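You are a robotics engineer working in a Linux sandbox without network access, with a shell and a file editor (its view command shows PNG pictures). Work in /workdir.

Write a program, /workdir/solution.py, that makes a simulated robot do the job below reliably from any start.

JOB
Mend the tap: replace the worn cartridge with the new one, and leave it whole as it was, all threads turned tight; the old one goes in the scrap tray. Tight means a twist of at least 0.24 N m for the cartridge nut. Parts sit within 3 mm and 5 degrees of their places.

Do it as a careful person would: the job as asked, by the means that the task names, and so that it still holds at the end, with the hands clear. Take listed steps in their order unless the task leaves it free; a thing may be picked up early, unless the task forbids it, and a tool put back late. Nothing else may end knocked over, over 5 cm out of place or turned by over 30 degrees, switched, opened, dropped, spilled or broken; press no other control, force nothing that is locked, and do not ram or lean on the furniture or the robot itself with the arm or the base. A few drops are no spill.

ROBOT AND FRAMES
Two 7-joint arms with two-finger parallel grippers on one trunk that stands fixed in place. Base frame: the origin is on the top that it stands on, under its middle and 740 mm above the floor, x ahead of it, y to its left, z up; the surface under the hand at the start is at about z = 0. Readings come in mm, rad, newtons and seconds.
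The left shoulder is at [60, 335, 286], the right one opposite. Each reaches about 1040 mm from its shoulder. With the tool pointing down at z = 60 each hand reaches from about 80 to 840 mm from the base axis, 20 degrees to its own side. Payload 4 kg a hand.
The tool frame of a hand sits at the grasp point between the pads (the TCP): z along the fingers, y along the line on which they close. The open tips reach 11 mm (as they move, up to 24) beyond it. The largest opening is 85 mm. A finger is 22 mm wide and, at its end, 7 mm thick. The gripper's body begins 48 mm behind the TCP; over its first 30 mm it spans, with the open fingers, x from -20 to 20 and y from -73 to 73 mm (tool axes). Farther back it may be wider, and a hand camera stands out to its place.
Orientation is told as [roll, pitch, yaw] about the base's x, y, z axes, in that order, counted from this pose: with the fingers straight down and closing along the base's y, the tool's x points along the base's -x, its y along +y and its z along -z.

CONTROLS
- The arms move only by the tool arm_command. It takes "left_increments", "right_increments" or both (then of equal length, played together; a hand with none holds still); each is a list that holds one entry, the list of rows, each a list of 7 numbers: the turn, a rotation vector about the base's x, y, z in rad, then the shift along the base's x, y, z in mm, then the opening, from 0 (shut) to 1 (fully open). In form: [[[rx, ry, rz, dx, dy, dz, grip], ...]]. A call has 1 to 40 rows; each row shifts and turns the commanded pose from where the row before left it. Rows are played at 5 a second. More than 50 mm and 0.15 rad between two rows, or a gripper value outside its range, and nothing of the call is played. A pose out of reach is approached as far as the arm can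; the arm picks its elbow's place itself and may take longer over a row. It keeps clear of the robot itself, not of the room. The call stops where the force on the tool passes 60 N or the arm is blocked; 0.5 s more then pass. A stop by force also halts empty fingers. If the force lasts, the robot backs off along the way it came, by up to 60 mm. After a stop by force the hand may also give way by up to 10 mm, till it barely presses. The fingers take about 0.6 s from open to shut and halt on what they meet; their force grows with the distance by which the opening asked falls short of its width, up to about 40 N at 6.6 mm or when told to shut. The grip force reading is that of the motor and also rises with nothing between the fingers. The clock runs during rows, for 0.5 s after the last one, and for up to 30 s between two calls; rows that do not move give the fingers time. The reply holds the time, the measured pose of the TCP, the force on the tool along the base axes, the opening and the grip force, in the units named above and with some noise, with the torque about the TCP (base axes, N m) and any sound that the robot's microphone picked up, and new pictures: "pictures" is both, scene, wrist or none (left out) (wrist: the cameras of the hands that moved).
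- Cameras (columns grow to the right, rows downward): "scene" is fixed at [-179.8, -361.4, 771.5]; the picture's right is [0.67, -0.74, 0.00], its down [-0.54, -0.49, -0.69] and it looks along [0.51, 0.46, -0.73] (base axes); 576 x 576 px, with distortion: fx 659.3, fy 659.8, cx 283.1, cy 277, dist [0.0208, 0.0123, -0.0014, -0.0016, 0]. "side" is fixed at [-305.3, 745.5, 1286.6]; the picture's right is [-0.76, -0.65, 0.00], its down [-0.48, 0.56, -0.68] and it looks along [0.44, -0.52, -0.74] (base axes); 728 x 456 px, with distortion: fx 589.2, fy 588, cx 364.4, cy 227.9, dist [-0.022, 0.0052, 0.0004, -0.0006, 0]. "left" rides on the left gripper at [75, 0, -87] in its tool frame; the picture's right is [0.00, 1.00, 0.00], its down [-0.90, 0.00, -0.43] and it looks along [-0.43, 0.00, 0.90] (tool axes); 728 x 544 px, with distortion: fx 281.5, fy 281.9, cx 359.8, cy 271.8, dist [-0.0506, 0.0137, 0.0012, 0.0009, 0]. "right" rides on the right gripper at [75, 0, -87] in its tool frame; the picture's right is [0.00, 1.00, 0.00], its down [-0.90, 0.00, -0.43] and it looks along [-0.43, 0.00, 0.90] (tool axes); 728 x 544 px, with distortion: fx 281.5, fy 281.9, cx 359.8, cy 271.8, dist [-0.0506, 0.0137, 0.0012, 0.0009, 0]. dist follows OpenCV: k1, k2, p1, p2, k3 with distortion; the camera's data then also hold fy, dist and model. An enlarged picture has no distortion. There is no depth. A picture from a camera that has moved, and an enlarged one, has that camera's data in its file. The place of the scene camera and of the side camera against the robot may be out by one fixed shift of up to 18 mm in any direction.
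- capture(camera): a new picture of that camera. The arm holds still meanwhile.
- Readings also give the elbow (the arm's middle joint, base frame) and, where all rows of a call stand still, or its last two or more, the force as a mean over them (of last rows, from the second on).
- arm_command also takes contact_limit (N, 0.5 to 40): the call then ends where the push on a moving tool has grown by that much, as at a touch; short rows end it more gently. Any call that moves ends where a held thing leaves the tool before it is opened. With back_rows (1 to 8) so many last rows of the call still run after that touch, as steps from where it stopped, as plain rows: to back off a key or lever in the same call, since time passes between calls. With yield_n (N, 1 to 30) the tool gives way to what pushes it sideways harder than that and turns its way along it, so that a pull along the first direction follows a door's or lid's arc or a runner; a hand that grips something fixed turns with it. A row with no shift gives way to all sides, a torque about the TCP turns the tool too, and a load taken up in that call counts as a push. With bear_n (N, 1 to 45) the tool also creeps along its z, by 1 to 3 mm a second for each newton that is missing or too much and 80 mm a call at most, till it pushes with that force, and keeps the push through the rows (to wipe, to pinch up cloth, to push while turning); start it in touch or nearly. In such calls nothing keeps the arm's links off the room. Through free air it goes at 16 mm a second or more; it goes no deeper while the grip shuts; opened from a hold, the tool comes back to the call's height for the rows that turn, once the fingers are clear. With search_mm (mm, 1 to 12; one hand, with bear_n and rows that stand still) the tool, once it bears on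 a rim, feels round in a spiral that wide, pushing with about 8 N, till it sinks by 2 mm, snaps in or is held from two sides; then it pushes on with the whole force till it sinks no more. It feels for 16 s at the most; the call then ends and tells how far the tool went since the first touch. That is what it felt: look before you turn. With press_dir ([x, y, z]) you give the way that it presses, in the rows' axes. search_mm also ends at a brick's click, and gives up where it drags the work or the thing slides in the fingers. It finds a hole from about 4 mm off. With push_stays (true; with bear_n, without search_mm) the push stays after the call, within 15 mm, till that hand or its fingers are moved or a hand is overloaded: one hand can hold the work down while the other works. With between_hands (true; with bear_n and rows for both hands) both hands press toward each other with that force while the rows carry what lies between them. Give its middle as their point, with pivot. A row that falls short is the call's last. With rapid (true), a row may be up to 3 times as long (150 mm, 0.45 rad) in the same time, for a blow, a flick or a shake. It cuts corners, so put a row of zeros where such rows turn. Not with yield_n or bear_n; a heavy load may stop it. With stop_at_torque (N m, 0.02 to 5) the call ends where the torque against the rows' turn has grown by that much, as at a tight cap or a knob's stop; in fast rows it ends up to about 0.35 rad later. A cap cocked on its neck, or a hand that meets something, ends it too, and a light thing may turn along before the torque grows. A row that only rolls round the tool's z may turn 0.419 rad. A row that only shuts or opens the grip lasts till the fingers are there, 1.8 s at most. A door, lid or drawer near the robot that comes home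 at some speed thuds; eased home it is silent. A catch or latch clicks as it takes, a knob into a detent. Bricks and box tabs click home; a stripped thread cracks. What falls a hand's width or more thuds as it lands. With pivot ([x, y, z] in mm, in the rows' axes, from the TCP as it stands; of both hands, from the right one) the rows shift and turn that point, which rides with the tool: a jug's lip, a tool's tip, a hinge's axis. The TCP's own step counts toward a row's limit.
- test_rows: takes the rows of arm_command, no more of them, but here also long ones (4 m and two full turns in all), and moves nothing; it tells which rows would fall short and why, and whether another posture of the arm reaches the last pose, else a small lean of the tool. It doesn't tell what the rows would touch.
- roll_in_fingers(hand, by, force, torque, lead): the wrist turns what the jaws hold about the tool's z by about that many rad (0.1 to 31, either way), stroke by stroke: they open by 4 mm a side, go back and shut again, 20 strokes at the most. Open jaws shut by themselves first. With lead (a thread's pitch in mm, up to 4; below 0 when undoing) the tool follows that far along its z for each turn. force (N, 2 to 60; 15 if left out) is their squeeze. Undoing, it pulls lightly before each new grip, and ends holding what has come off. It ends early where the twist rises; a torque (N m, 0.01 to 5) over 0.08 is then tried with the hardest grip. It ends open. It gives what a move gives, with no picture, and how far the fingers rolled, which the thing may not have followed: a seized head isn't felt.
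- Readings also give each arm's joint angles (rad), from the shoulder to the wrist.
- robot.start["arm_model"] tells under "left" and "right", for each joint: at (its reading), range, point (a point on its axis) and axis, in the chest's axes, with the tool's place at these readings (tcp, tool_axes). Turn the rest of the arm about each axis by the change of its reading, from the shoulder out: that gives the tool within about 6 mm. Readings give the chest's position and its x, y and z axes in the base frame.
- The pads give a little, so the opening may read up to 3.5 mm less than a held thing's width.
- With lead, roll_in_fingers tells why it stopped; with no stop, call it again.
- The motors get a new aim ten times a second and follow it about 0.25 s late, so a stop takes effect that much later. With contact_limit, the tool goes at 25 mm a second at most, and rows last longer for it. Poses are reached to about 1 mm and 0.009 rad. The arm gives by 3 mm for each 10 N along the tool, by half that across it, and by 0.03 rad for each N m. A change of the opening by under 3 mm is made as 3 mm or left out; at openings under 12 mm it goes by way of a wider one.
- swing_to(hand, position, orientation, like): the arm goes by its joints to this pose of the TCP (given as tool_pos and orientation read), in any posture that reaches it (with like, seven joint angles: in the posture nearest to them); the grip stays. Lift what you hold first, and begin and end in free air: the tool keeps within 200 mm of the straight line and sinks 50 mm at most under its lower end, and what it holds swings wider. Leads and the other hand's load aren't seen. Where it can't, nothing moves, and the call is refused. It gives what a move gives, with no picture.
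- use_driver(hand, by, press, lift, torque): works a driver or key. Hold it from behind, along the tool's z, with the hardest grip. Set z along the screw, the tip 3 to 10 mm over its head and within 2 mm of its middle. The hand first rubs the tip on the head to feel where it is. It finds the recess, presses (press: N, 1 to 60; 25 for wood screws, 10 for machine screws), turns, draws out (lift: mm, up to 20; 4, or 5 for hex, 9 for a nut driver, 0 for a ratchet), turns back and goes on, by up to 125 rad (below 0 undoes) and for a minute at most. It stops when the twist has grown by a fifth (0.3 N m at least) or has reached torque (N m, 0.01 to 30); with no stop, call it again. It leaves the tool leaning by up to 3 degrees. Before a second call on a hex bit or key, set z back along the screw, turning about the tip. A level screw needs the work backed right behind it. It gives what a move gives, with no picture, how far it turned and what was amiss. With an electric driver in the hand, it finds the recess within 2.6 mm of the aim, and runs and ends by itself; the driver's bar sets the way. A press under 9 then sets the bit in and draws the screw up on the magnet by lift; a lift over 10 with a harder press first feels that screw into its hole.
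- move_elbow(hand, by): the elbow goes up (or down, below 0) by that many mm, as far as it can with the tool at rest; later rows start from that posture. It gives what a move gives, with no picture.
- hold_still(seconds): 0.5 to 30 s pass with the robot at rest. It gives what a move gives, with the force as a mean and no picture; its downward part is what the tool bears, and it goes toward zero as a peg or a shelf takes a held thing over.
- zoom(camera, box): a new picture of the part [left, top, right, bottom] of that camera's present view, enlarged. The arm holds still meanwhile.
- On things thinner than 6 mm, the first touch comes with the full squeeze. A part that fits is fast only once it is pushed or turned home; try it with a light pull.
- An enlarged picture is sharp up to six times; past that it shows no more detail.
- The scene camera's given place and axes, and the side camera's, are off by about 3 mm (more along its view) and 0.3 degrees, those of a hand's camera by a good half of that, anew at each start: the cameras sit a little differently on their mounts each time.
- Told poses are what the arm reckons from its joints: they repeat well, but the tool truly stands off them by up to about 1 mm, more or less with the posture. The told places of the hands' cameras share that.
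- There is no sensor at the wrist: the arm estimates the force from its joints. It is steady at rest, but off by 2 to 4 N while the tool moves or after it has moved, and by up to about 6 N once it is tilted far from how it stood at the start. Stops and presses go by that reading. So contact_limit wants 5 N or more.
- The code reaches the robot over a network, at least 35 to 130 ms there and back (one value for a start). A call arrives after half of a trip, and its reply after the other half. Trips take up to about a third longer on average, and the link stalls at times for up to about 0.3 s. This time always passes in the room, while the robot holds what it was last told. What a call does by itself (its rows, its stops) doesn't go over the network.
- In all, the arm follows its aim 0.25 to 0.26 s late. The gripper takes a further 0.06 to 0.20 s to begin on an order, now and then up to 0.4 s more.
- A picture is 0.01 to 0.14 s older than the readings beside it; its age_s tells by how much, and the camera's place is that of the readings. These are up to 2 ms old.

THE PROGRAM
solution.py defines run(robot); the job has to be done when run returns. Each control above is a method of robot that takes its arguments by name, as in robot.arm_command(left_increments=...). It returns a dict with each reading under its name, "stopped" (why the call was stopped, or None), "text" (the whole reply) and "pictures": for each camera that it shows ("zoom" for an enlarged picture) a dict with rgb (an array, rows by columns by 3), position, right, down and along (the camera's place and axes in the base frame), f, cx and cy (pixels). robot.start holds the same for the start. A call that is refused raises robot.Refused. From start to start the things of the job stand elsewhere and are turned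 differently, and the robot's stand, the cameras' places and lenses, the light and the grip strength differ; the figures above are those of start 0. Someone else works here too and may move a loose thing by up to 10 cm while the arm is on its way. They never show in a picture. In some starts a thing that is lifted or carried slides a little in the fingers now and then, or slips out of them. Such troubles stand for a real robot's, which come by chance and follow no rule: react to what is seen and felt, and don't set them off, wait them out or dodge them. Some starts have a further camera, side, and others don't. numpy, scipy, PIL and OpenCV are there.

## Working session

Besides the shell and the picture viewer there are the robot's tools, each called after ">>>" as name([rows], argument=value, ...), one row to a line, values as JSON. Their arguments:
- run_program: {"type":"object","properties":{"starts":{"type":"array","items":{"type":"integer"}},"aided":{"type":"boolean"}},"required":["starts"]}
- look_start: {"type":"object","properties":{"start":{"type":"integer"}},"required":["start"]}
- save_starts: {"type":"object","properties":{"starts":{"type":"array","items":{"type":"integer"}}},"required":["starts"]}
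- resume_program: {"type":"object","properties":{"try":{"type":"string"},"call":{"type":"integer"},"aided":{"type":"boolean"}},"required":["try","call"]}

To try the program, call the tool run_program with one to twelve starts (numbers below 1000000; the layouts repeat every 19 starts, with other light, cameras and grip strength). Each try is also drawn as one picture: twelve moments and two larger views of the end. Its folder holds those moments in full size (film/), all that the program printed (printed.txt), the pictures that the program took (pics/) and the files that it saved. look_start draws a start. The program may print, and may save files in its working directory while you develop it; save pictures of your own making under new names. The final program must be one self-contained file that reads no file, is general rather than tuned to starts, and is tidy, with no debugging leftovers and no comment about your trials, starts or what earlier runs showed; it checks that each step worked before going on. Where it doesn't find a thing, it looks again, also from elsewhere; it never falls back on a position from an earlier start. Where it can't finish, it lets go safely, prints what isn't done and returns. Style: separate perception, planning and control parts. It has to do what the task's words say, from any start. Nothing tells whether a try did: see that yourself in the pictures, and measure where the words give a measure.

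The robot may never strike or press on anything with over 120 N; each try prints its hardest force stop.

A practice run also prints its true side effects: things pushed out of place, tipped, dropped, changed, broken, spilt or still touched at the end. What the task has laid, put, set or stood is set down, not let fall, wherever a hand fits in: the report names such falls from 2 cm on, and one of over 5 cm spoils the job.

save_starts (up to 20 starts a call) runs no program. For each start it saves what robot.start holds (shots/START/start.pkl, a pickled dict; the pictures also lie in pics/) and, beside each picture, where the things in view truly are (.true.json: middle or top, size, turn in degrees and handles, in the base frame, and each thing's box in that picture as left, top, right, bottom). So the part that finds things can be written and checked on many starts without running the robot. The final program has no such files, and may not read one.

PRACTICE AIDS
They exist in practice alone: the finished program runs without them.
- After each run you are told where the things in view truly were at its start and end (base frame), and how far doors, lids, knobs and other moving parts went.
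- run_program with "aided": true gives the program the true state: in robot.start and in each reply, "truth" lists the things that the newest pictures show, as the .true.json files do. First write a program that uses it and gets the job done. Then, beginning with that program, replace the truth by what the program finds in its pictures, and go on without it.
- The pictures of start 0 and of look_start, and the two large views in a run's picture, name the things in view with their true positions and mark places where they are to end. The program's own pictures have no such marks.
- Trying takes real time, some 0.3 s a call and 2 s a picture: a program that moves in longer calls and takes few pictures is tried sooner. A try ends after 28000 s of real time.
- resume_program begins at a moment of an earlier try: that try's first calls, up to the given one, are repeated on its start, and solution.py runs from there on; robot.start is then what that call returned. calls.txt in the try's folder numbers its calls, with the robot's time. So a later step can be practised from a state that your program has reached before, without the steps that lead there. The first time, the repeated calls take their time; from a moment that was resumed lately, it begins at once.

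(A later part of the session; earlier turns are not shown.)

```bash
cd /workdir; grep -n "" runs/061_start131/log.txt | sed -n 1,400p | cut -c1-220 | tail -230
```

```text
171:    t273 l arm_ {} (454.26 -103.67 126.28|y-129.6 t165.0) w39.3 F[0.2 2.  0.4] q[ 0.75  0.81  0.11  1.25 -0.38  1.12 -1.38]  
172:  #24 standing NEW (442.75 -125.42 0.00|y41.4 t0.0) s=0.12  [0.3s]
173:Trying again: the new cartridge is not where it was.
174:    t274 l arm_ {} (455.66 -102.99 126.34|y-129.6 t165.0) w47.3 F[0.1 2.  0.3] q[ 0.75  0.81  0.11  1.25 -0.38  1.12 -1.38]  
175:    t276 l arm_ {} (465.86 -91.79 185.14|y-129.6 t165.0) w47.3 F[ 0.9  1.7 -2. ] q[ 0.73  0.75  0.13  1.17 -0.36  1.26 -1.4 ]  
176:    t277 l arm_ {} (465.76 -91.79 184.84|y-129.6 t165.0) w85.0 F[ 0.8  1.7 -1.9] q[ 0.73  0.75  0.13  1.17 -0.36  1.26 -1.4 ]  
177:    t282 l arm_ {} (500.84 -121.53 144.72|y88.2 t0.1) w85.0 F[ 0.   0.5 -0.8] q[ 0.67  0.93 -0.3   0.96  0.24  1.29  0.68]  
178:    t285 l arm_ {} (441.62 -59.02 145.50|y133.8 t0.0) w85.0 F[0.  0.7 1.5] q[ 0.72  0.71 -0.13  1.38  0.09  1.07 -0.06]  
179:    t289 l arm_ {} (440.67 -120.81 145.05|y-92.7 t0.1) w85.0 F[ 1.9  1.6 -0.1] q[ 1.08  0.82  0.45  1.19 -0.35  1.2  -2.16]  
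180:  #25 anyhow NEW (456.83 -100.30 13.70|y176.8 t65.0) s=0.11  [5.5s]
181:    t304 l arm_ {} (327.71 -84.51 329.72|y7.6 t0.4) w85.0 F[ 1.5  0.4 -1.4] q[ 0.7   0.5  -0.52  1.19  0.23  1.52  1.83]  
182:    t305 l arm_ {} (318.61 -80.10 330.12|y-15.8 t0.4) w85.0 F[-0.5  1.   0.7] q[ 0.67  0.49 -0.58  1.22  0.26  1.51  2.21]  
183:    t310 l arm_ {} (318.10 -81.01 329.79|y121.8 t0.6) w85.0 F[-0.3  0.5 -1.4] q[ 0.96  0.43 -0.09  1.23  0.04  1.49 -0.02]  
184:    t315 l arm_ {} (320.15 -80.44 329.71|y-100.3 t0.0) w85.0 F[ 0.6  1.  -1.8] q[ 1.25  0.44  0.42  1.25 -0.17  1.49 -2.25]  
185:    t325 l arm_ {} (434.46 -176.85 212.74|y-11.4 t0.0) w85.0 F[ 0.1  1.2 -0.8] q[ 0.77  0.9  -0.46  0.82  0.35  1.48  2.24]  
186:    t325 l arm_ {} (434.16 -177.55 184.63|y-11.4 t0.1) w85.0 F[ 1.4  1.4 -1. ] q[ 0.76  0.92 -0.46  0.88  0.36  1.41  2.22]  
187:    t330 l arm_ {} (433.87 -178.03 182.21|y125.8 t0.2) w85.0 F[-0.2 -2.1 -0.7] q[ 0.94  0.88  0.02  0.89 -0.02  1.38  0.02]  
188:    t335 l arm_ {} (494.75 -177.14 183.17|y-91.9 t0.0) w85.0 F[ 0.9 -1.9 -0.9] q[ 0.99  1.02  0.49  0.64 -0.41  1.54 -2.25]  
189:  #26 anyhow NEW (442.87 -177.88 -2.30|y-9.1 t0.3) s=0.53  [6.3s]
190:  grasp ('NEW', None) [2.3s]
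191:  parking (96, [(161, 1, 3.8), (301, 101, 4.0), (241, 101, 4.3)]) [0.0s]
192:  grasp ('NEW', ('w24 p30 c0.0', '(435.72 -184.14 62.49|y43.4 t150.0)')) [2.6s]
193:    t355 l arm_ {} (411.94 -205.20 112.34|y43.0 t150.1) w85.0 F[ 1.6  2.3 -0.2] q[1.23 1.13 0.06 0.71 0.43 1.51 1.12]  
194:    t356 l arm_ {} (411.93 -205.30 112.85|y43.0 t150.2) w40.3 F[1.4 1.  0.1] q[1.23 1.13 0.06 0.71 0.43 1.51 1.12]  
195:  #27 near NEW (446.40 -174.59 -2.94|y-13.7 t1.9) s=0.68  [0.2s]
196:    t358 l arm_ {} (424.51 -193.08 90.10|y39.2 t147.8) w40.3 F[-0.2 -0.6 -0.7] q[1.23 1.12 0.07 0.82 0.47 1.41 1.13]  
197:    t360 l arm_ {'contact_limit': 9} (437.22 -181.19 62.59|y38.6 t148.1) w40.3 F[-1.4  0.1  0.2] q[1.21 1.13 0.07 0.9  0.49 1.31 1.11]  
198:    t360 l arm_ {} (437.21 -182.59 63.19|y38.8 t148.1) w40.3 F[-0.1 -1.2  1. ] q[1.21 1.13 0.07 0.89 0.49 1.31 1.11]  
199:    t361 l arm_ {} (437.02 -181.19 61.49|y38.7 t148.1) w40.3 F[-1.8 -0.4 -1.9] q[1.21 1.13 0.07 0.9  0.49 1.31 1.11]  
200:    t362 l arm_ {} (437.41 -181.49 61.99|y38.7 t148.2) w23.9 F[ 1.5 -0.5  0.5] q[1.21 1.14 0.07 0.88 0.48 1.33 1.13]  
201:    t366 l arm_ {} (400.52 -211.59 138.29|y38.6 t148.2) w23.9 F[ 0.2 -0.1 -0.7] q[1.27 1.1  0.06 0.71 0.47 1.54 1.17]  
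202:  #28 held NEW (410.96 -203.38 74.40|y-14.0 t3.0) s=0.59 moved [ 0.38 -0.1   3.  ] [-0.01 -1.08  0.37] [0.3s]
203:    t370 l arm_ {} (175.52 -34.34 117.61|y113.0 t151.2) w23.9 F[ 1.7  0.  -0.7] q[ 1.31  0.76  0.13  1.51 -0.1   1.39  0.02]  
204:  #29 held NEW (172.66 -25.19 52.58|y60.2 t0.0) s=0.63 moved [ 0.04 -0.02 -0.12] [ 0.02 -0.16  0.04] [0.2s]
205:    t373 l arm_ {'contact_limit': 12} (164.32 -8.58 76.33|y112.8 t151.1) w23.9 F[-0.3  1.  -0.4] q[ 1.33  0.78  0.14  1.64 -0.12  1.23  0.04]  
206:  #30 held NEW (160.70 0.60 11.90|y60.4 t0.0) s=0.64 moved [ 0.08  0.01 -0.18] [ 0.02 -0.09 -0.3 ] [0.3s]
207:    t374 l arm_ {} (164.41 -8.45 76.92|y112.4 t151.6) w23.9 F[-0.2 -0.3 -2.1] q[ 1.33  0.78  0.14  1.65 -0.12  1.22  0.04]  
208:    t375 l arm_ {} (164.21 -6.64 76.61|y112.5 t151.5) w23.9 F[ 0.1 -0.2 -0.2] q[ 1.32  0.78  0.13  1.66 -0.12  1.22  0.05]  
209:    t377 l arm_ {'contact_limit': 6} (164.51 -8.45 63.42|y112.4 t151.5) w23.9 F[-0.2  0.1  2. ] q[ 1.32  0.8   0.13  1.66 -0.12  1.19  0.05]  
210:  lower_to -1.27 (160.89 0.24 -1.27|y60.0 t0.0) [2.3s]
211:    t378 l arm_ {} (164.21 -8.75 62.22|y112.4 t151.5) w40.3 F[ 0.4  0.  -1.1] q[ 1.32  0.81  0.13  1.66 -0.12  1.19  0.05]  
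212:    t380 l arm_ {} (175.41 -35.45 115.42|y112.4 t151.5) w40.3 F[0.4 0.9 0.7] q[ 1.32  0.76  0.13  1.51 -0.1   1.37  0.03]  
213:  #31 standing NEW (162.37 -5.32 -0.00|y62.7 t0.0) s=0.46  [0.3s]
214:  grasp ('NEW', ('w24 p0 c0.0', '(162.37 -5.32 64.95|y100.2 t0.0)')) [0.1s]
215:    t383 l arm_ {} (162.70 -5.23 125.17|y100.0 t0.5) w40.3 F[0.5 1.2 0. ] q[ 1.34  0.37  0.08  2.08 -0.03  0.69  0.15]  
216:    t384 l arm_ {} (162.80 -5.22 124.97|y100.0 t0.6) w40.3 F[0.3 1.  0. ] q[ 1.34  0.37  0.08  2.08 -0.03  0.7   0.15]  
217:  #32 standing NEW (162.44 -3.37 -0.00|y64.5 t0.0) s=0.56  [0.3s]
218:    t385 l arm_ {} (162.09 -3.29 97.07|y102.0 t0.2) w40.3 F[ 1.7  1.3 -0.3] q[ 1.35  0.43  0.1   2.13 -0.07  0.58  0.16]  
219:    t387 l arm_ {'contact_limit': 9} (161.69 -3.29 64.56|y102.0 t0.3) w40.3 F[ 1.4 -0.1  2.1] q[ 1.34  0.51  0.08  2.16 -0.08  0.47  0.17]  
220:    t388 l arm_ {} (162.59 -3.09 64.57|y102.0 t0.4) w40.3 F[-0.4  0.2 -0.1] q[ 1.32  0.51  0.07  2.15 -0.09  0.49  0.18]  
221:    t389 l arm_ {} (162.79 -4.09 65.47|y102.0 t0.0) w40.3 F[-1.7 -0.4  0. ] q[ 1.34  0.51  0.09  2.15 -0.08  0.49  0.17]  
222:    t390 l arm_ {} (162.69 -3.99 65.47|y102.0 t0.2) w23.7 F[-2.  -0.5  0.3] q[ 1.34  0.51  0.09  2.15 -0.08  0.49  0.17]  
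223:    t392 l arm_ {} (162.69 -3.69 125.77|y102.0 t0.0) w23.7 F[ 0.4 -0.4 -3.3] q[ 1.35  0.37  0.1   2.09 -0.05  0.69  0.14]  
224:  #33 held NEW (162.09 -1.21 56.02|y65.9 t0.5) s=0.73 moved [-1.98 -0.06  4.11] [-0.09 -0.65 -1.43] [0.3s]
225:    t396 l arm_ {} (319.08 -80.18 216.19|y36.3 t0.7) w23.7 F[ 2.4  0.8 -2.4] q[ 0.96  0.49 -0.07  1.52  0.03  1.13  1.48]  
226:  #34 held NEW (320.69 -78.95 146.72|y2.2 t0.4) s=0.71 moved [ 0.32 -0.06  0.02] [ 0.04  0.19 -1.89] [0.2s]
227:    t398 l arm_ {'contact_limit': 12} (318.23 -80.39 202.34|y34.3 t0.0) w23.7 F[-0.9 -0.4 -1.2] q[ 0.96  0.51 -0.07  1.53  0.04  1.1   1.5 ]  
228:  #35 held NEW (319.91 -79.27 132.86|y0.4 t0.0) s=0.71 moved [ 0.07 -0.02 -0.13] [ 0.02  0.05 -0.28] [0.3s]
229:    t399 l arm_ {} (319.14 -80.40 202.63|y33.8 t0.0) w23.7 F[-0.2 -0.6  0.4] q[ 0.96  0.51 -0.08  1.53  0.04  1.1   1.51]  
230:    t400 l arm_ {} (319.04 -80.30 202.43|y33.8 t0.0) w23.7 F[ 0.  -0.6  0.2] q[ 0.96  0.51 -0.07  1.53  0.04  1.1   1.51]  
231:    t403 l arm_ {'contact_limit': 6} (319.23 -79.00 184.23|y34.3 t0.0) w23.7 F[2.  1.4 1.3] q[ 0.97  0.53 -0.05  1.56  0.03  1.05  1.51] stopped in row 12 (left hand): the force on the tool changed by as much as was 
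232:  lower_to 27.76 (321.05 -77.78 114.76|y0.4 t0.0) [3.7s]
233:    t405 l arm_ {} (318.33 -79.60 202.03|y34.3 t0.0) w23.7 F[ 1.5 -0.3 -2.6] q[ 0.97  0.51 -0.05  1.53  0.03  1.1   1.51]  
234:    t406 l arm_ {'contact_limit': 12} (319.44 -80.40 203.23|y33.8 t0.0) w23.7 F[-0.8  2.4  0. ] q[ 0.97  0.51 -0.06  1.52  0.03  1.11  1.52]  
235:  #36 held NEW (321.34 -79.36 133.49|y0.2 t0.0) s=0.71 moved [-0.03 -0.    0.07] [ 0.    0.04 -0.22] [0.3s]
236:    t407 l arm_ {} (318.28 -79.41 202.13|y33.8 t0.0) w23.7 F[ 0.4  0.7 -1.3] q[ 0.97  0.51 -0.06  1.53  0.03  1.1   1.52]  
237:    t408 l arm_ {} (318.48 -80.31 201.53|y33.8 t0.0) w23.7 F[ 1.1  1.6 -1.4] q[ 0.97  0.51 -0.06  1.53  0.03  1.1   1.52]  
238:    t413 l arm_ {'contact_limit': 8} (319.98 -78.91 155.44|y34.1 t0.3) w23.7 F[2.3 3.2 3. ] q[ 0.97  0.56 -0.06  1.61  0.05  0.97  1.5 ]  
239:  lower_to -1.09 (322.25 -77.75 85.91|y0.4 t0.0) [6.1s]
240:    t414 l arm_ {} (319.98 -78.91 155.24|y34.1 t0.3) w39.3 F[-0.1  0.1  0.8] q[ 0.97  0.56 -0.06  1.61  0.05  0.97  1.5 ]  
241:    t416 l arm_ {} (317.68 -80.41 214.43|y33.6 t0.7) w39.3 F[ 0.6  2.7 -0.8] q[ 0.96  0.49 -0.08  1.52  0.04  1.12  1.51]  
242:    t417 l arm_ {} (317.68 -80.41 214.33|y33.6 t0.7) w60.3 F[ 0.7  2.6 -0.6] q[ 0.96  0.49 -0.08  1.52  0.04  1.12  1.51]  
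243:  #37 near NEW (321.61 -78.62 83.23|y-0.6 t0.1) s=0.68  [0.2s]
244:Trying again: the new cartridge is not in its seat.
245:    t418 l arm_ {} (317.93 -80.62 214.46|y33.5 t0.8) w68.4 F[ 0.8  3.1 -0.7] q[ 0.96  0.49 -0.08  1.52  0.04  1.12  1.51]  
246:    t420 l arm_ {} (318.13 -79.62 260.56|y33.5 t0.8) w68.4 F[ 1.4 -0.2 -2.4] q[ 0.95  0.45 -0.09  1.44  0.04  1.25  1.51]  
247:  grasp ('NEW', ('w9 p0 c0.2', '(321.77 -78.53 162.02|y89.4 t0.1)')) [0.3s]
248:    t423 l arm_ {} (321.78 -79.05 220.96|y89.7 t0.1) w68.4 F[ 0.5  2.  -1.6] q[ 1.08  0.49  0.13  1.49 -0.07  1.16  0.63]  
249:    t424 l arm_ {} (321.78 -78.95 221.26|y89.7 t0.2) w24.7 F[ 0.3  2.1 -1.9] q[ 1.08  0.49  0.13  1.49 -0.07  1.16  0.63]  
250:  #38 near NEW (320.77 -77.80 83.75|y-0.5 t0.1) s=0.72  [0.2s]
251:    t425 l arm_ {} (320.27 -78.09 194.93|y89.3 t0.4) w24.7 F[ 0.4 -0.1 -0.1] q[ 1.07  0.52  0.12  1.54 -0.07  1.09  0.64]  
252:    t427 l arm_ {'contact_limit': 9} (321.37 -77.49 161.93|y89.4 t0.2) w24.7 F[ 0.8  0.7 -0.5] q[ 1.09  0.56  0.14  1.6  -0.08  1.    0.65]  
253:    t428 l arm_ {} (321.17 -78.79 163.32|y89.4 t0.5) w24.7 F[ 0.1  1.2 -1.2] q[ 1.08  0.55  0.13  1.6  -0.09  0.99  0.66]  
254:    t429 l arm_ {} (320.97 -77.59 162.93|y89.4 t0.1) w24.7 F[ 0.6  1.4 -0.4] q[ 1.09  0.55  0.14  1.6  -0.08  1.    0.65]  
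255:    t430 l arm_ {} (320.96 -78.09 163.63|y89.4 t0.1) w8.8 F[-1.3  0.2  2.5] q[ 1.09  0.55  0.14  1.6  -0.08  0.99  0.65]  
256:    t433 l arm_ {} (320.97 -77.29 222.63|y89.4 t0.1) w8.8 F[ 1.2  1.  -2.6] q[ 1.09  0.48  0.13  1.5  -0.06  1.16  0.64]  
257:  #39 held NEW (320.80 -76.07 142.56|y-0.7 t0.7) s=0.75 moved [-0.49 -0.07 -0.13] [ 0.03 -0.64  0.03] [0.2s]
258:    t434 l arm_ {'contact_limit': 12} (320.44 -79.58 212.70|y90.3 t0.3) w8.8 F[ 0.8  1.3 -1.2] q[ 1.09  0.49  0.13  1.52 -0.07  1.13  0.62]  
259:  #40 held NEW (320.72 -79.24 133.31|y0.4 t0.2) s=0.76 moved [ 0.14 -0.04 -0.28] [-0.02 -0.02 -0.  ] [0.3s]
260:    t435 l arm_ {} (319.45 -78.49 211.68|y89.9 t0.8) w8.8 F[ 2.2  1.  -0.8] q[ 1.09  0.48  0.13  1.54 -0.07  1.11  0.63]  
261:    t436 l arm_ {} (320.55 -79.58 212.69|y90.4 t1.1) w8.8 F[-0.2  3.2 -1.6] q[ 1.09  0.48  0.13  1.53 -0.07  1.11  0.62]  
262:    t439 l arm_ {'contact_limit': 6} (321.25 -78.38 193.88|y90.4 t0.3) w8.8 F[ 0.9 -1.2 -1. ] q[ 1.08  0.51  0.13  1.55 -0.07  1.07  0.62] stopped in row 13 (left hand): the force on the tool changed by as much as wa
263:  lower_to 27.41 (321.32 -77.84 114.41|y0.4 t0.0) [3.4s]
264:    t441 l arm_ {} (321.35 -79.38 213.38|y90.4 t0.4) w8.8 F[1.8 0.  0.4] q[ 1.08  0.49  0.12  1.52 -0.07  1.13  0.62]  
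265:    t442 l arm_ {'contact_limit': 12} (319.65 -78.59 211.29|y90.0 t0.8) w8.8 F[ 0.7  0.5 -1. ] q[ 1.09  0.49  0.12  1.54 -0.06  1.11  0.62]  
266:  #41 held NEW (320.59 -78.84 131.69|y-0.1 t0.0) s=0.76 moved [-0.09 -0.06  0.24] [-0.03  0.06 -0.  ] [0.2s]
267:    t443 l arm_ {} (320.88 -80.49 213.90|y89.8 t0.6) w8.8 F[-0.3  0.7 -0.2] q[ 1.08  0.49  0.12  1.52 -0.06  1.13  0.62]  
268:    t444 l arm_ {} (319.38 -78.78 211.70|y90.3 t0.5) w8.8 F[ 1.2 -1.2 -0.8] q[ 1.08  0.49  0.12  1.53 -0.06  1.12  0.61]  
269:    t449 l arm_ {'contact_limit': 8} (320.48 -78.09 163.90|y90.0 t0.7) w8.8 F[3.6 4.6 1.3] q[ 1.07  0.55  0.11  1.61 -0.07  0.99  0.62]  
270:  lower_to -2.82 (321.00 -77.82 84.18|y0.0 t0.0) [5.6s]
271:    t450 l arm_ {} (319.38 -79.39 163.89|y90.0 t1.1) w24.7 F[-1.1  0.4 -0.5] q[ 1.07  0.54  0.1   1.61 -0.07  0.98  0.63]  
272:    t451 l arm_ {} (319.48 -77.09 224.89|y89.9 t1.2) w24.7 F[ 0.4  0.4 -1.1] q[ 1.06  0.47  0.1   1.52 -0.05  1.14  0.62]  
273:    t453 l arm_ {} (319.48 -77.19 224.59|y90.0 t1.2) w59.5 F[-0.1  0.3 -0.4] q[ 1.07  0.47  0.1   1.52 -0.05  1.14  0.62]  
274:  #42 near NEW (320.64 -78.15 83.46|y-0.1 t0.2) s=0.72  [0.2s]
275:Trying again: the new cartridge is not in its seat.
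276:    t454 l arm_ {} (319.51 -76.83 224.19|y89.9 t0.5) w67.6 F[ 0.  -1.  -0.1] q[ 1.07  0.47  0.1   1.51 -0.05  1.15  0.61]  
277:    t455 l arm_ {} (318.71 -76.73 259.79|y89.9 t0.5) w67.6 F[ 2.5 -0.4 -0.6] q[ 1.07  0.44  0.1   1.44 -0.04  1.25  0.61]  
278:  grasp ('NEW', ('w9 p0 c0.2', '(320.75 -77.94 162.24|y89.9 t0.2)')) [0.2s]
279:    t457 l arm_ {} (320.91 -78.23 222.08|y90.1 t0.6) w67.6 F[-0.3  0.8 -1.5] q[ 1.08  0.48  0.12  1.5  -0.07  1.16  0.63]  
280:    t458 l arm_ {} (320.91 -78.13 222.28|y90.1 t0.6) w25.2 F[-0.3  0.9 -1.6] q[ 1.08  0.48  0.12  1.5  -0.07  1.16  0.63]  
281:  #43 near NEW (320.74 -78.03 83.91|y0.1 t0.2) s=0.72  [0.2s]
282:    t459 l arm_ {} (321.16 -77.30 194.72|y90.1 t0.0) w25.2 F[0.5 0.3 0.6] q[ 1.08  0.51  0.12  1.55 -0.06  1.08  0.62]  
283:    t461 l arm_ {'contact_limit': 9} (320.76 -77.80 162.31|y90.0 t0.3) w25.2 F[1.2 0.3 0.4] q[ 1.07  0.56  0.11  1.59 -0.07  1.    0.63]  
284:    t462 l arm_ {} (320.96 -78.40 163.41|y90.0 t0.2) w25.2 F[ 1.2  1.2 -0.7] q[ 1.07  0.55  0.11  1.6  -0.07  0.99  0.63]  
285:    t463 l arm_ {} (320.86 -77.39 161.71|y90.1 t0.2) w25.2 F[ 0.4 -1.3 -0.3] q[ 1.07  0.55  0.11  1.6  -0.07  0.99  0.63]  
286:    t464 l arm_ {} (320.96 -77.80 163.61|y90.0 t0.3) w8.8 F[2.  0.6 3.1] q[ 1.07  0.55  0.11  1.6  -0.07  0.99  0.63]  
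287:    t467 l arm_ {} (321.26 -77.40 222.01|y90.0 t0.2) w8.8 F[ 0.5 -0.5 -2.5] q[ 1.07  0.48  0.1   1.5  -0.06  1.15  0.62]  
288:  #44 held NEW (320.54 -76.21 142.16|y0.1 t0.8) s=0.74 moved [-0.91 -0.05 -0.02] [ 0.07 -0.84  0.05] [0.2s]
289:    t468 l arm_ {'contact_limit': 12} (320.97 -79.01 212.84|y90.2 t0.8) w8.8 F[ 0.9  1.1 -0.5] q[ 1.06  0.49  0.1   1.52 -0.06  1.12  0.62]  
290:  #45 held NEW (321.20 -78.54 132.84|y0.1 t0.0) s=0.75 moved [-0.01 -0.06  0.07] [0.01 0.12 0.  ] [0.2s]
291:    t469 l arm_ {} (320.02 -79.08 212.89|y90.1 t1.3) w8.8 F[ 1.5  0.9 -0.9] q[ 1.06  0.48  0.1   1.54 -0.06  1.11  0.62]  
292:    t470 l arm_ {} (320.12 -80.58 212.90|y90.0 t0.8) w8.8 F[ 2.   1.5 -0.7] q[ 1.06  0.49  0.1   1.52 -0.06  1.12  0.62]  
293:    t476 l arm_ {'contact_limit': 6} (320.52 -77.58 165.00|y90.1 t1.0) w8.8 F[ 0.1 -2.   1.5] q[ 1.07  0.54  0.12  1.61 -0.08  0.98  0.64]  
294:  lower_to -1.76 (320.66 -77.44 85.24|y0.1 t0.0) [5.8s]
295:    t477 l arm_ {} (320.52 -77.58 165.10|y90.1 t1.0) w24.7 F[-0.1 -2.1  1.8] q[ 1.07  0.54  0.12  1.61 -0.08  0.98  0.64]  
296:    t478 l arm_ {} (320.82 -76.38 225.69|y90.1 t1.2) w24.7 F[ 2.  -0.2 -0.8] q[ 1.07  0.47  0.11  1.52 -0.07  1.14  0.63]  
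297:    t480 l arm_ {} (320.82 -76.18 225.19|y90.1 t1.1) w59.5 F[ 2.4  0.4 -0.7] q[ 1.07  0.47  0.11  1.52 -0.07  1.14  0.63]  
298:  #46 near NEW (320.71 -78.63 83.73|y-0.2 t0.3) s=0.74  [0.1s]
299:Trying again: the new cartridge is not in its seat.
300:    t481 l arm_ {} (320.87 -76.02 225.55|y90.2 t1.1) w67.6 F[ 2.6  0.3 -0.8] q[ 1.07  0.47  0.11  1.52 -0.07  1.14  0.63]  
301:    t482 l arm_ {} (320.37 -75.21 260.15|y90.2 t1.2) w67.6 F[-0.7  0.1 -1. ] q[ 1.06  0.44  0.11  1.45 -0.06  1.24  0.62]  
302:  grasp ('NEW', ('w9 p0 c0.2', '(321.01 -78.26 162.51|y89.8 t0.3)')) [0.2s]
303:    t484 l arm_ {} (321.88 -77.82 222.16|y89.7 t0.2) w67.6 F[ 0.2  0.1 -0.1] q[ 1.06  0.48  0.1   1.5  -0.05  1.16  0.62]  
304:    t485 l arm_ {} (321.58 -77.82 222.06|y89.7 t0.2) w25.5 F[ 0.1  0.4 -0.3] q[ 1.06  0.48  0.1   1.5  -0.05  1.15  0.62]  
305:  #47 near NEW (320.85 -78.49 83.55|y-0.1 t0.3) s=0.72  [0.2s]
306:    t486 l arm_ {} (320.72 -77.96 194.20|y90.1 t0.2) w25.5 F[-0.1  0.1  0.9] q[ 1.08  0.51  0.13  1.55 -0.07  1.08  0.63]  
307:    t488 l arm_ {'contact_limit': 9} (320.72 -78.46 162.40|y90.1 t0.2) w25.5 F[1.1 0.5 0.9] q[ 1.07  0.55  0.12  1.6  -0.07  0.99  0.63]  
308:    t489 l arm_ {} (320.73 -78.47 162.40|y89.6 t0.2) w25.5 F[1.  0.2 1.1] q[ 1.07  0.55  0.11  1.6  -0.07  0.99  0.64]  
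309:    t490 l arm_ {} (321.72 -78.26 162.30|y90.2 t0.2) w25.5 F[-0.5  0.4  0.3] q[ 1.07  0.55  0.12  1.6  -0.07  0.99  0.63]  
310:    t491 l arm_ {} (321.52 -77.76 162.80|y90.1 t0.3) w8.8 F[1.8 0.9 1.1] q[ 1.07  0.55  0.12  1.6  -0.07  0.99  0.63]  
311:    t494 l arm_ {} (321.12 -77.96 221.90|y90.1 t0.2) w8.8 F[ 1.5  1.1 -0.8] q[ 1.07  0.48  0.11  1.5  -0.06  1.16  0.62]  
312:  #48 held NEW (320.97 -77.06 142.56|y0.1 t0.7) s=0.73 moved [-0.89 -0.1   0.13] [ 0.03 -0.86 -0.17] [0.2s]
313:    t495 l arm_ {'contact_limit': 12} (320.95 -78.91 212.73|y90.0 t0.6) w8.8 F[ 1.7  1.4 -2. ] q[ 1.07  0.49  0.11  1.52 -0.06  1.12  0.62]  
314:  #49 held NEW (320.49 -78.71 133.54|y0.1 t0.0) s=0.73 moved [ 0.09 -0.03 -0.13] [0.02 0.02 0.  ] [0.2s]
315:    t496 l arm_ {} (320.06 -78.57 212.59|y90.1 t1.3) w8.8 F[ 0.9  0.5 -0.9] q[ 1.07  0.48  0.11  1.54 -0.06  1.1   0.62]  
316:    t497 l arm_ {} (320.36 -78.87 212.39|y90.2 t0.8) w8.8 F[ 0.5  0.7 -1. ] q[ 1.07  0.49  0.11  1.52 -0.06  1.12  0.62]  
317:    t500 l arm_ {'contact_limit': 6} (320.76 -78.77 194.99|y90.2 t0.7) w8.8 F[ 1.2 -1.2 -2.9] q[ 1.06  0.51  0.1   1.55 -0.06  1.07  0.62] stopped in row 12 (left hand): the force on the tool changed by as much as wa
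318:  lower_to 28.74 (320.69 -78.71 115.74|y0.2 t0.0) [2.7s]
319:    t502 l arm_ {} (320.76 -79.57 212.89|y90.2 t0.8) w8.8 F[-0.8 -0.7 -0.8] q[ 1.06  0.49  0.1   1.52 -0.06  1.12  0.62]  
320:    t503 l arm_ {'contact_limit': 12} (320.06 -77.57 211.49|y90.2 t0.7) w8.8 F[ 0.   1.3 -1.1] q[ 1.06  0.49  0.1   1.53 -0.06  1.11  0.62]  
321:  #50 held NEW (320.32 -77.77 132.42|y0.1 t0.0) s=0.72 moved [ 0.02 -0.02 -0.1 ] [0.02 0.01 0.  ] [0.2s]
322:    t504 l arm_ {} (320.42 -79.18 211.88|y90.0 t1.3) w8.8 F[-0.1  0.6 -0.5] q[ 1.07  0.48  0.1   1.54 -0.05  1.1   0.61]  
323:    t505 l arm_ {} (320.22 -78.28 212.28|y90.1 t0.8) w8.8 F[-0.9 -0.4 -0.2] q[ 1.06  0.49  0.1   1.53 -0.06  1.12  0.62]  
324:    t510 l arm_ {'contact_limit': 8} (320.62 -77.88 166.08|y90.1 t0.4) w8.8 F[2.9 3.9 1.2] q[ 1.06  0.54  0.09  1.6  -0.05  0.99  0.61]  
325:  lower_to -0.07 (320.85 -77.47 86.93|y0.1 t0.1) [6.4s]
326:    t512 l arm_ {} (320.22 -79.08 164.87|y90.1 t1.1) w24.7 F[ 1.   0.  -1.2] q[ 1.05  0.55  0.08  1.61 -0.07  0.98  0.62]  
327:    t513 l arm_ {} (320.62 -77.18 225.38|y90.1 t0.7) w24.7 F[ 0.3  0.6 -1.1] q[ 1.04  0.47  0.08  1.5  -0.05  1.16  0.61]  
328:    t514 l arm_ {} (320.82 -77.18 225.48|y90.1 t0.8) w59.5 F[ 0.   0.6 -1.3] q[ 1.04  0.47  0.08  1.5  -0.05  1.16  0.61]  
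329:  #51 near NEW (320.83 -77.44 83.94|y-0.3 t0.3) s=0.74  [0.2s]
330:Trying again: the new cartridge is not in its seat.
331:    t516 l arm_ {} (320.82 -77.04 225.42|y90.1 t0.7) w67.6 F[ 0.2  0.7 -1.5] q[ 1.04  0.47  0.08  1.5  -0.05  1.16  0.61]  
332:    t517 l arm_ {} (320.82 -77.44 260.12|y90.1 t0.7) w67.6 F[ 2.  -1.  -1.7] q[ 1.04  0.45  0.07  1.44 -0.04  1.25  0.61]  
333:  grasp ('NEW', ('w9 p0 c0.2', '(321.26 -77.28 162.73|y89.7 t0.3)')) [0.2s]
334:    t519 l arm_ {} (322.12 -76.54 222.42|y89.7 t0.4) w67.6 F[-0.2  0.7  0.5] q[ 1.06  0.48  0.1   1.5  -0.06  1.16  0.63]  
335:    t520 l arm_ {} (322.12 -76.44 222.02|y89.7 t0.3) w25.2 F[-0.8  1.  -0.5] q[ 1.06  0.48  0.1   1.5  -0.06  1.16  0.63]  
336:  #52 near NEW (321.02 -77.49 83.89|y0.0 t0.3) s=0.74  [0.2s]
337:    t521 l arm_ {} (320.95 -78.17 195.17|y90.1 t0.3) w25.2 F[0.5 0.6 0.5] q[ 1.06  0.51  0.1   1.55 -0.06  1.09  0.62]  
338:    t524 l arm_ {'contact_limit': 9} (321.75 -77.17 162.37|y90.1 t0.3) w25.2 F[ 1.3  0.  -0.3] q[ 1.05  0.55  0.09  1.6  -0.06  0.99  0.62]  
339:    t524 l arm_ {} (321.75 -77.27 162.47|y90.1 t0.3) w25.2 F[ 1.4 -0.1 -0.5] q[ 1.05  0.55  0.09  1.6  -0.06  0.99  0.62]  
340:    t525 l arm_ {} (320.75 -77.37 163.57|y90.1 t0.3) w25.2 F[ 1.4 -0.4  0.3] q[ 1.06  0.55  0.09  1.6  -0.06  1.    0.62]  
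341:    t526 l arm_ {} (320.95 -77.17 163.27|y90.1 t0.1) w8.8 F[ 0.2 -0.4 -0.5] q[ 1.06  0.55  0.09  1.6  -0.06  0.99  0.62]  
342:    t529 l arm_ {} (320.75 -76.87 223.07|y90.1 t0.1) w8.8 F[-0.1  1.  -0.4] q[ 1.06  0.48  0.09  1.51 -0.04  1.15  0.6 ]  
343:  #53 held NEW (321.52 -75.91 143.85|y0.1 t0.7) s=0.74 moved [-0.67 -0.14  0.01] [ 0.12 -0.93 -0.08] [0.2s]
344:    t530 l arm_ {'contact_limit': 12} (320.06 -79.12 211.93|y89.7 t0.7) w8.8 F[-1.   0.  -1.6] q[ 1.06  0.49  0.08  1.53 -0.04  1.11  0.61]  
345:  #54 held NEW (320.05 -78.94 132.59|y-0.3 t0.0) s=0.76 moved [-0.03 -0.05  0.09] [0.04 0.12 0.  ] [0.2s]
346:    t532 l arm_ {} (319.90 -79.08 213.16|y90.3 t1.1) w8.8 F[ 0.7 -1.3 -0.9] q[ 1.06  0.48  0.08  1.54 -0.05  1.1   0.61]  
347:    t532 l arm_ {} (321.20 -79.28 212.16|y90.2 t0.6) w8.8 F[ 1.6  0.1 -2.1] q[ 1.05  0.49  0.08  1.52 -0.05  1.12  0.61]  
348:    t535 l arm_ {'contact_limit': 6} (320.90 -78.28 194.86|y90.2 t0.5) w8.8 F[-0.4  0.3 -2.4] q[ 1.05  0.51  0.08  1.56 -0.04  1.07  0.6 ] stopped in row 11 (left hand): the force on the tool changed by as much as wa
349:  lower_to 28.39 (321.24 -77.88 115.39|y0.2 t0.0) [3.0s]
350:    t537 l arm_ {} (320.30 -78.48 212.96|y90.2 t0.6) w8.8 F[ 0.9  1.5 -1.2] q[ 1.05  0.49  0.08  1.53 -0.04  1.11  0.6 ]  
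351:    t538 l arm_ {'contact_limit': 12} (320.70 -79.28 212.56|y90.2 t1.1) w8.8 F[ 0.9  2.1 -1.4] q[ 1.05  0.48  0.08  1.54 -0.04  1.1   0.6 ]  
352:  #55 held NEW (321.00 -79.97 133.06|y0.2 t0.0) s=0.76 moved [ 0.03 -0.02 -0.08] [ 0.02 -0.    0.  ] [0.2s]
353:    t539 l arm_ {} (320.57 -79.63 212.66|y90.2 t0.8) w8.8 F[ 0.1  2.3 -1.1] q[ 1.04  0.49  0.07  1.52 -0.05  1.12  0.61]  
354:    t540 l arm_ {} (319.67 -78.63 211.16|y90.2 t0.8) w8.8 F[ 1.1  0.8 -1.7] q[ 1.05  0.49  0.08  1.54 -0.04  1.11  0.6 ]  
355:    t545 l arm_ {'contact_limit': 8} (319.97 -78.03 165.66|y90.3 t0.7) w8.8 F[3.3 0.4 0. ] q[ 1.05  0.54  0.07  1.61 -0.04  0.98  0.6 ]  
356:  lower_to -0.73 (320.66 -77.77 86.27|y0.3 t0.0) [6.5s]
357:    t546 l arm_ {} (319.98 -77.83 166.76|y89.8 t0.7) w24.7 F[ 1.   0.2 -0.3] q[ 1.04  0.54  0.06  1.6  -0.04  0.99  0.61]  
358:    t547 l arm_ {} (319.68 -78.13 226.36|y89.6 t0.7) w24.7 F[ 0.9  1.  -2.4] q[ 1.03  0.47  0.06  1.5  -0.03  1.16  0.6 ]  
359:    t548 l arm_ {} (319.67 -78.13 226.16|y90.2 t0.7) w59.5 F[ 1.5 -0.6 -1.7] q[ 1.04  0.47  0.06  1.5  -0.04  1.16  0.59]  
360:  #56 near NEW (321.31 -78.12 83.62|y-0.5 t0.2) s=0.75  [0.2s]
361:Trying again: the new cartridge is not in its seat.
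362:    t550 l arm_ {} (319.63 -77.85 226.10|y90.2 t0.7) w67.6 F[ 1.7 -0.9 -1.8] q[ 1.04  0.47  0.06  1.5  -0.04  1.16  0.59]  
363:    t551 l arm_ {} (319.83 -76.55 260.00|y90.2 t0.7) w67.6 F[ 1.2 -0.6 -2.7] q[ 1.03  0.44  0.05  1.44 -0.03  1.25  0.59]  
364:  grasp ('NEW', ('w9 p0 c0.2', '(321.53 -78.15 162.40|y89.5 t0.2)')) [0.2s]
365:    t553 l arm_ {} (321.54 -78.66 222.51|y89.3 t0.2) w67.6 F[1.  0.3 0.1] q[ 1.05  0.49  0.08  1.5  -0.04  1.16  0.62]  
366:    t554 l arm_ {} (321.74 -78.56 222.31|y89.2 t0.1) w25.5 F[ 1.   0.7 -0.1] q[ 1.05  0.49  0.08  1.5  -0.04  1.16  0.62]  
367:  #57 near NEW (321.28 -78.03 83.74|y-0.2 t0.2) s=0.74  [0.2s]
368:    t555 l arm_ {} (321.71 -77.85 195.28|y89.8 t0.1) w25.5 F[ 0.8  0.  -1.2] q[ 1.05  0.51  0.08  1.55 -0.04  1.08  0.61]  
369:    t557 l arm_ {'contact_limit': 9} (321.71 -77.95 161.79|y89.8 t0.2) w25.5 F[1.5 0.6 0.4] q[ 1.05  0.56  0.07  1.59 -0.04  1.    0.61]  
370:    t558 l arm_ {} (321.61 -77.75 162.89|y89.8 t0.2) w25.5 F[ 0.5  0.7 -1. ] q[ 1.05  0.56  0.07  1.59 -0.04  1.    0.61]  
371:    t559 l arm_ {} (321.71 -77.85 161.78|y89.8 t0.1) w25.5 F[ 0.5  0.1 -2.7] q[ 1.04  0.55  0.07  1.6  -0.04  0.99  0.61]  
372:    t560 l arm_ {} (321.51 -78.65 162.78|y89.8 t0.3) w8.8 F[0.5 0.9 1.8] q[ 1.04  0.55  0.07  1.59 -0.05  0.99  0.62]  
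373:    t562 l arm_ {} (321.31 -78.55 222.08|y89.7 t0.5) w8.8 F[ 0.6  1.3 -1.6] q[ 1.03  0.48  0.06  1.5  -0.04  1.16  0.61]  
374:  #58 held NEW (321.18 -77.05 143.01|y-0.3 t0.8) s=0.75 moved [-0.56 -0.06 -0.07] [-0.03 -0.93 -0.02] [0.2s]
375:    t564 l arm_ {'contact_limit': 12} (320.27 -78.99 212.59|y90.2 t1.1) w8.8 F[ 0.9  0.8 -1.2] q[ 1.04  0.48  0.06  1.53 -0.04  1.11  0.6 ]  
376:  #59 held NEW (320.59 -78.57 133.61|y0.0 t0.0) s=0.76 moved [ 0.05 -0.03 -0.08] [-0.01  0.15 -0.  ] [0.2s]
377:    t565 l arm_ {} (320.44 -80.13 211.02|y90.0 t1.1) w8.8 F[ 0.9  1.6 -0.2] q[ 1.04  0.49  0.06  1.53 -0.04  1.1   0.6 ]  
378:    t566 l arm_ {} (320.44 -78.93 212.22|y90.0 t1.1) w8.8 F[ 1.   2.5 -0.6] q[ 1.03  0.49  0.06  1.53 -0.04  1.11  0.61]  
379:    t569 l arm_ {'contact_limit': 6} (321.14 -78.23 193.72|y90.0 t1.1) w8.8 F[2.3 0.8 1.8] q[ 1.03  0.51  0.05  1.56 -0.04  1.06  0.61] stopped in row 12 (left hand): the force on the tool changed by as much as was a
380:  lower_to 27.81 (320.78 -77.77 114.81|y0.0 t0.0) [3.5s]
381:    t571 l arm_ {} (320.54 -79.03 212.32|y90.0 t1.1) w8.8 F[ 1.3 -2.2 -1.4] q[ 1.03  0.49  0.05  1.53 -0.04  1.11  0.6 ]  
382:    t572 l arm_ {'contact_limit': 12} (320.34 -79.42 211.82|y90.5 t1.0) w8.8 F[ 0.2  0.  -0.1] q[ 1.04  0.48  0.05  1.53 -0.04  1.1   0.59]  
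383:  #60 held NEW (320.66 -78.95 132.99|y0.5 t0.0) s=0.75 moved [-0.01 -0.01  0.01] [ 0.04 -0.05  0.  ] [0.2s]
384:    t573 l arm_ {} (320.29 -79.55 212.11|y90.0 t0.6) w8.8 F[-0.8  1.4 -0.8] q[ 1.04  0.49  0.05  1.52 -0.03  1.12  0.59]  
385:    t574 l arm_ {} (321.09 -80.15 211.31|y90.1 t1.2) w8.8 F[ 0.7 -1.3 -0.9] q[ 1.03  0.49  0.05  1.53 -0.04  1.11  0.6 ]  
386:    t577 l arm_ {'contact_limit': 8} (321.39 -79.35 194.51|y90.1 t1.0) w8.8 F[-0.4  0.7  1.2] q[ 1.02  0.51  0.04  1.55 -0.04  1.07  0.6 ] stopped in row 11 (left hand): the force on the tool changed by as much as wa
387:  lower_to 28.58 (321.14 -78.78 115.58|y0.1 t0.0) [3.5s]
388:    t578 l arm_ {} (320.39 -79.75 213.00|y90.1 t1.2) w8.8 F[-0.1  0.9 -1.8] q[ 1.02  0.49  0.04  1.53 -0.04  1.11  0.6 ]  
389:    t579 l arm_ {'contact_limit': 12} (320.59 -79.75 211.61|y90.1 t1.1) w8.8 F[ 0.   2.3 -2.3] q[ 1.03  0.49  0.04  1.53 -0.03  1.1   0.59]  
390:  #61 held NEW (321.11 -79.09 132.46|y0.0 t0.0) s=0.74 moved [-0.05 -0.04  0.1 ] [0.02 0.04 0.  ] [0.2s]
391:    t580 l arm_ {} (320.77 -79.47 211.59|y90.0 t1.1) w8.8 F[ 0.1  2.7 -2. ] q[ 1.03  0.49  0.04  1.53 -0.03  1.1   0.59]  
392:    t581 l arm_ {} (321.06 -79.37 212.08|y90.0 t1.2) w8.8 F[ 0.7  2.  -1. ] q[ 1.02  0.49  0.04  1.53 -0.04  1.11  0.6 ]  
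393:    t584 l arm_ {'contact_limit': 9} (320.96 -78.77 194.28|y90.1 t0.9) w8.8 F[2.4 2.5 2.2] q[ 1.02  0.51  0.04  1.56 -0.03  1.06  0.6 ] stopped in row 13 (left hand): the force on the tool changed by as much as was a
394:  lower_to 28.26 (320.85 -78.05 115.26|y0.1 t0.0) [3.9s]
395:    t586 l arm_ {} (320.26 -79.27 211.98|y90.0 t1.1) w8.8 F[ 0.5 -0.5 -0.2] q[ 1.02  0.49  0.04  1.53 -0.03  1.11  0.59]  
396:Trying again: the new cartridge stopped 28.3 mm short of its seat.
397:    t587 l arm_ {} (320.46 -79.47 228.88|y90.0 t1.1) w8.8 F[-0.5  0.6 -2.8] q[ 1.02  0.47  0.03  1.5  -0.03  1.16  0.59]  
398:  parking (96, [(161, 1, 3.8), (301, 101, 4.0), (241, 101, 4.3)]) [0.1s]
399:    t590 l arm_ {} (159.82 1.81 139.39|y120.1 t0.7) w8.8 F[-0.3 -1.  -1.2] q[ 1.33  0.32  0.07  2.1  -0.02  0.71 -0.2 ]  
400:  #62 held NEW (159.90 2.69 61.17|y30.1 t0.5) s=0.79 moved [ 0.14  0.02 -0.43] [-0.01 -0.35 -0.  ] [0.2s]
```

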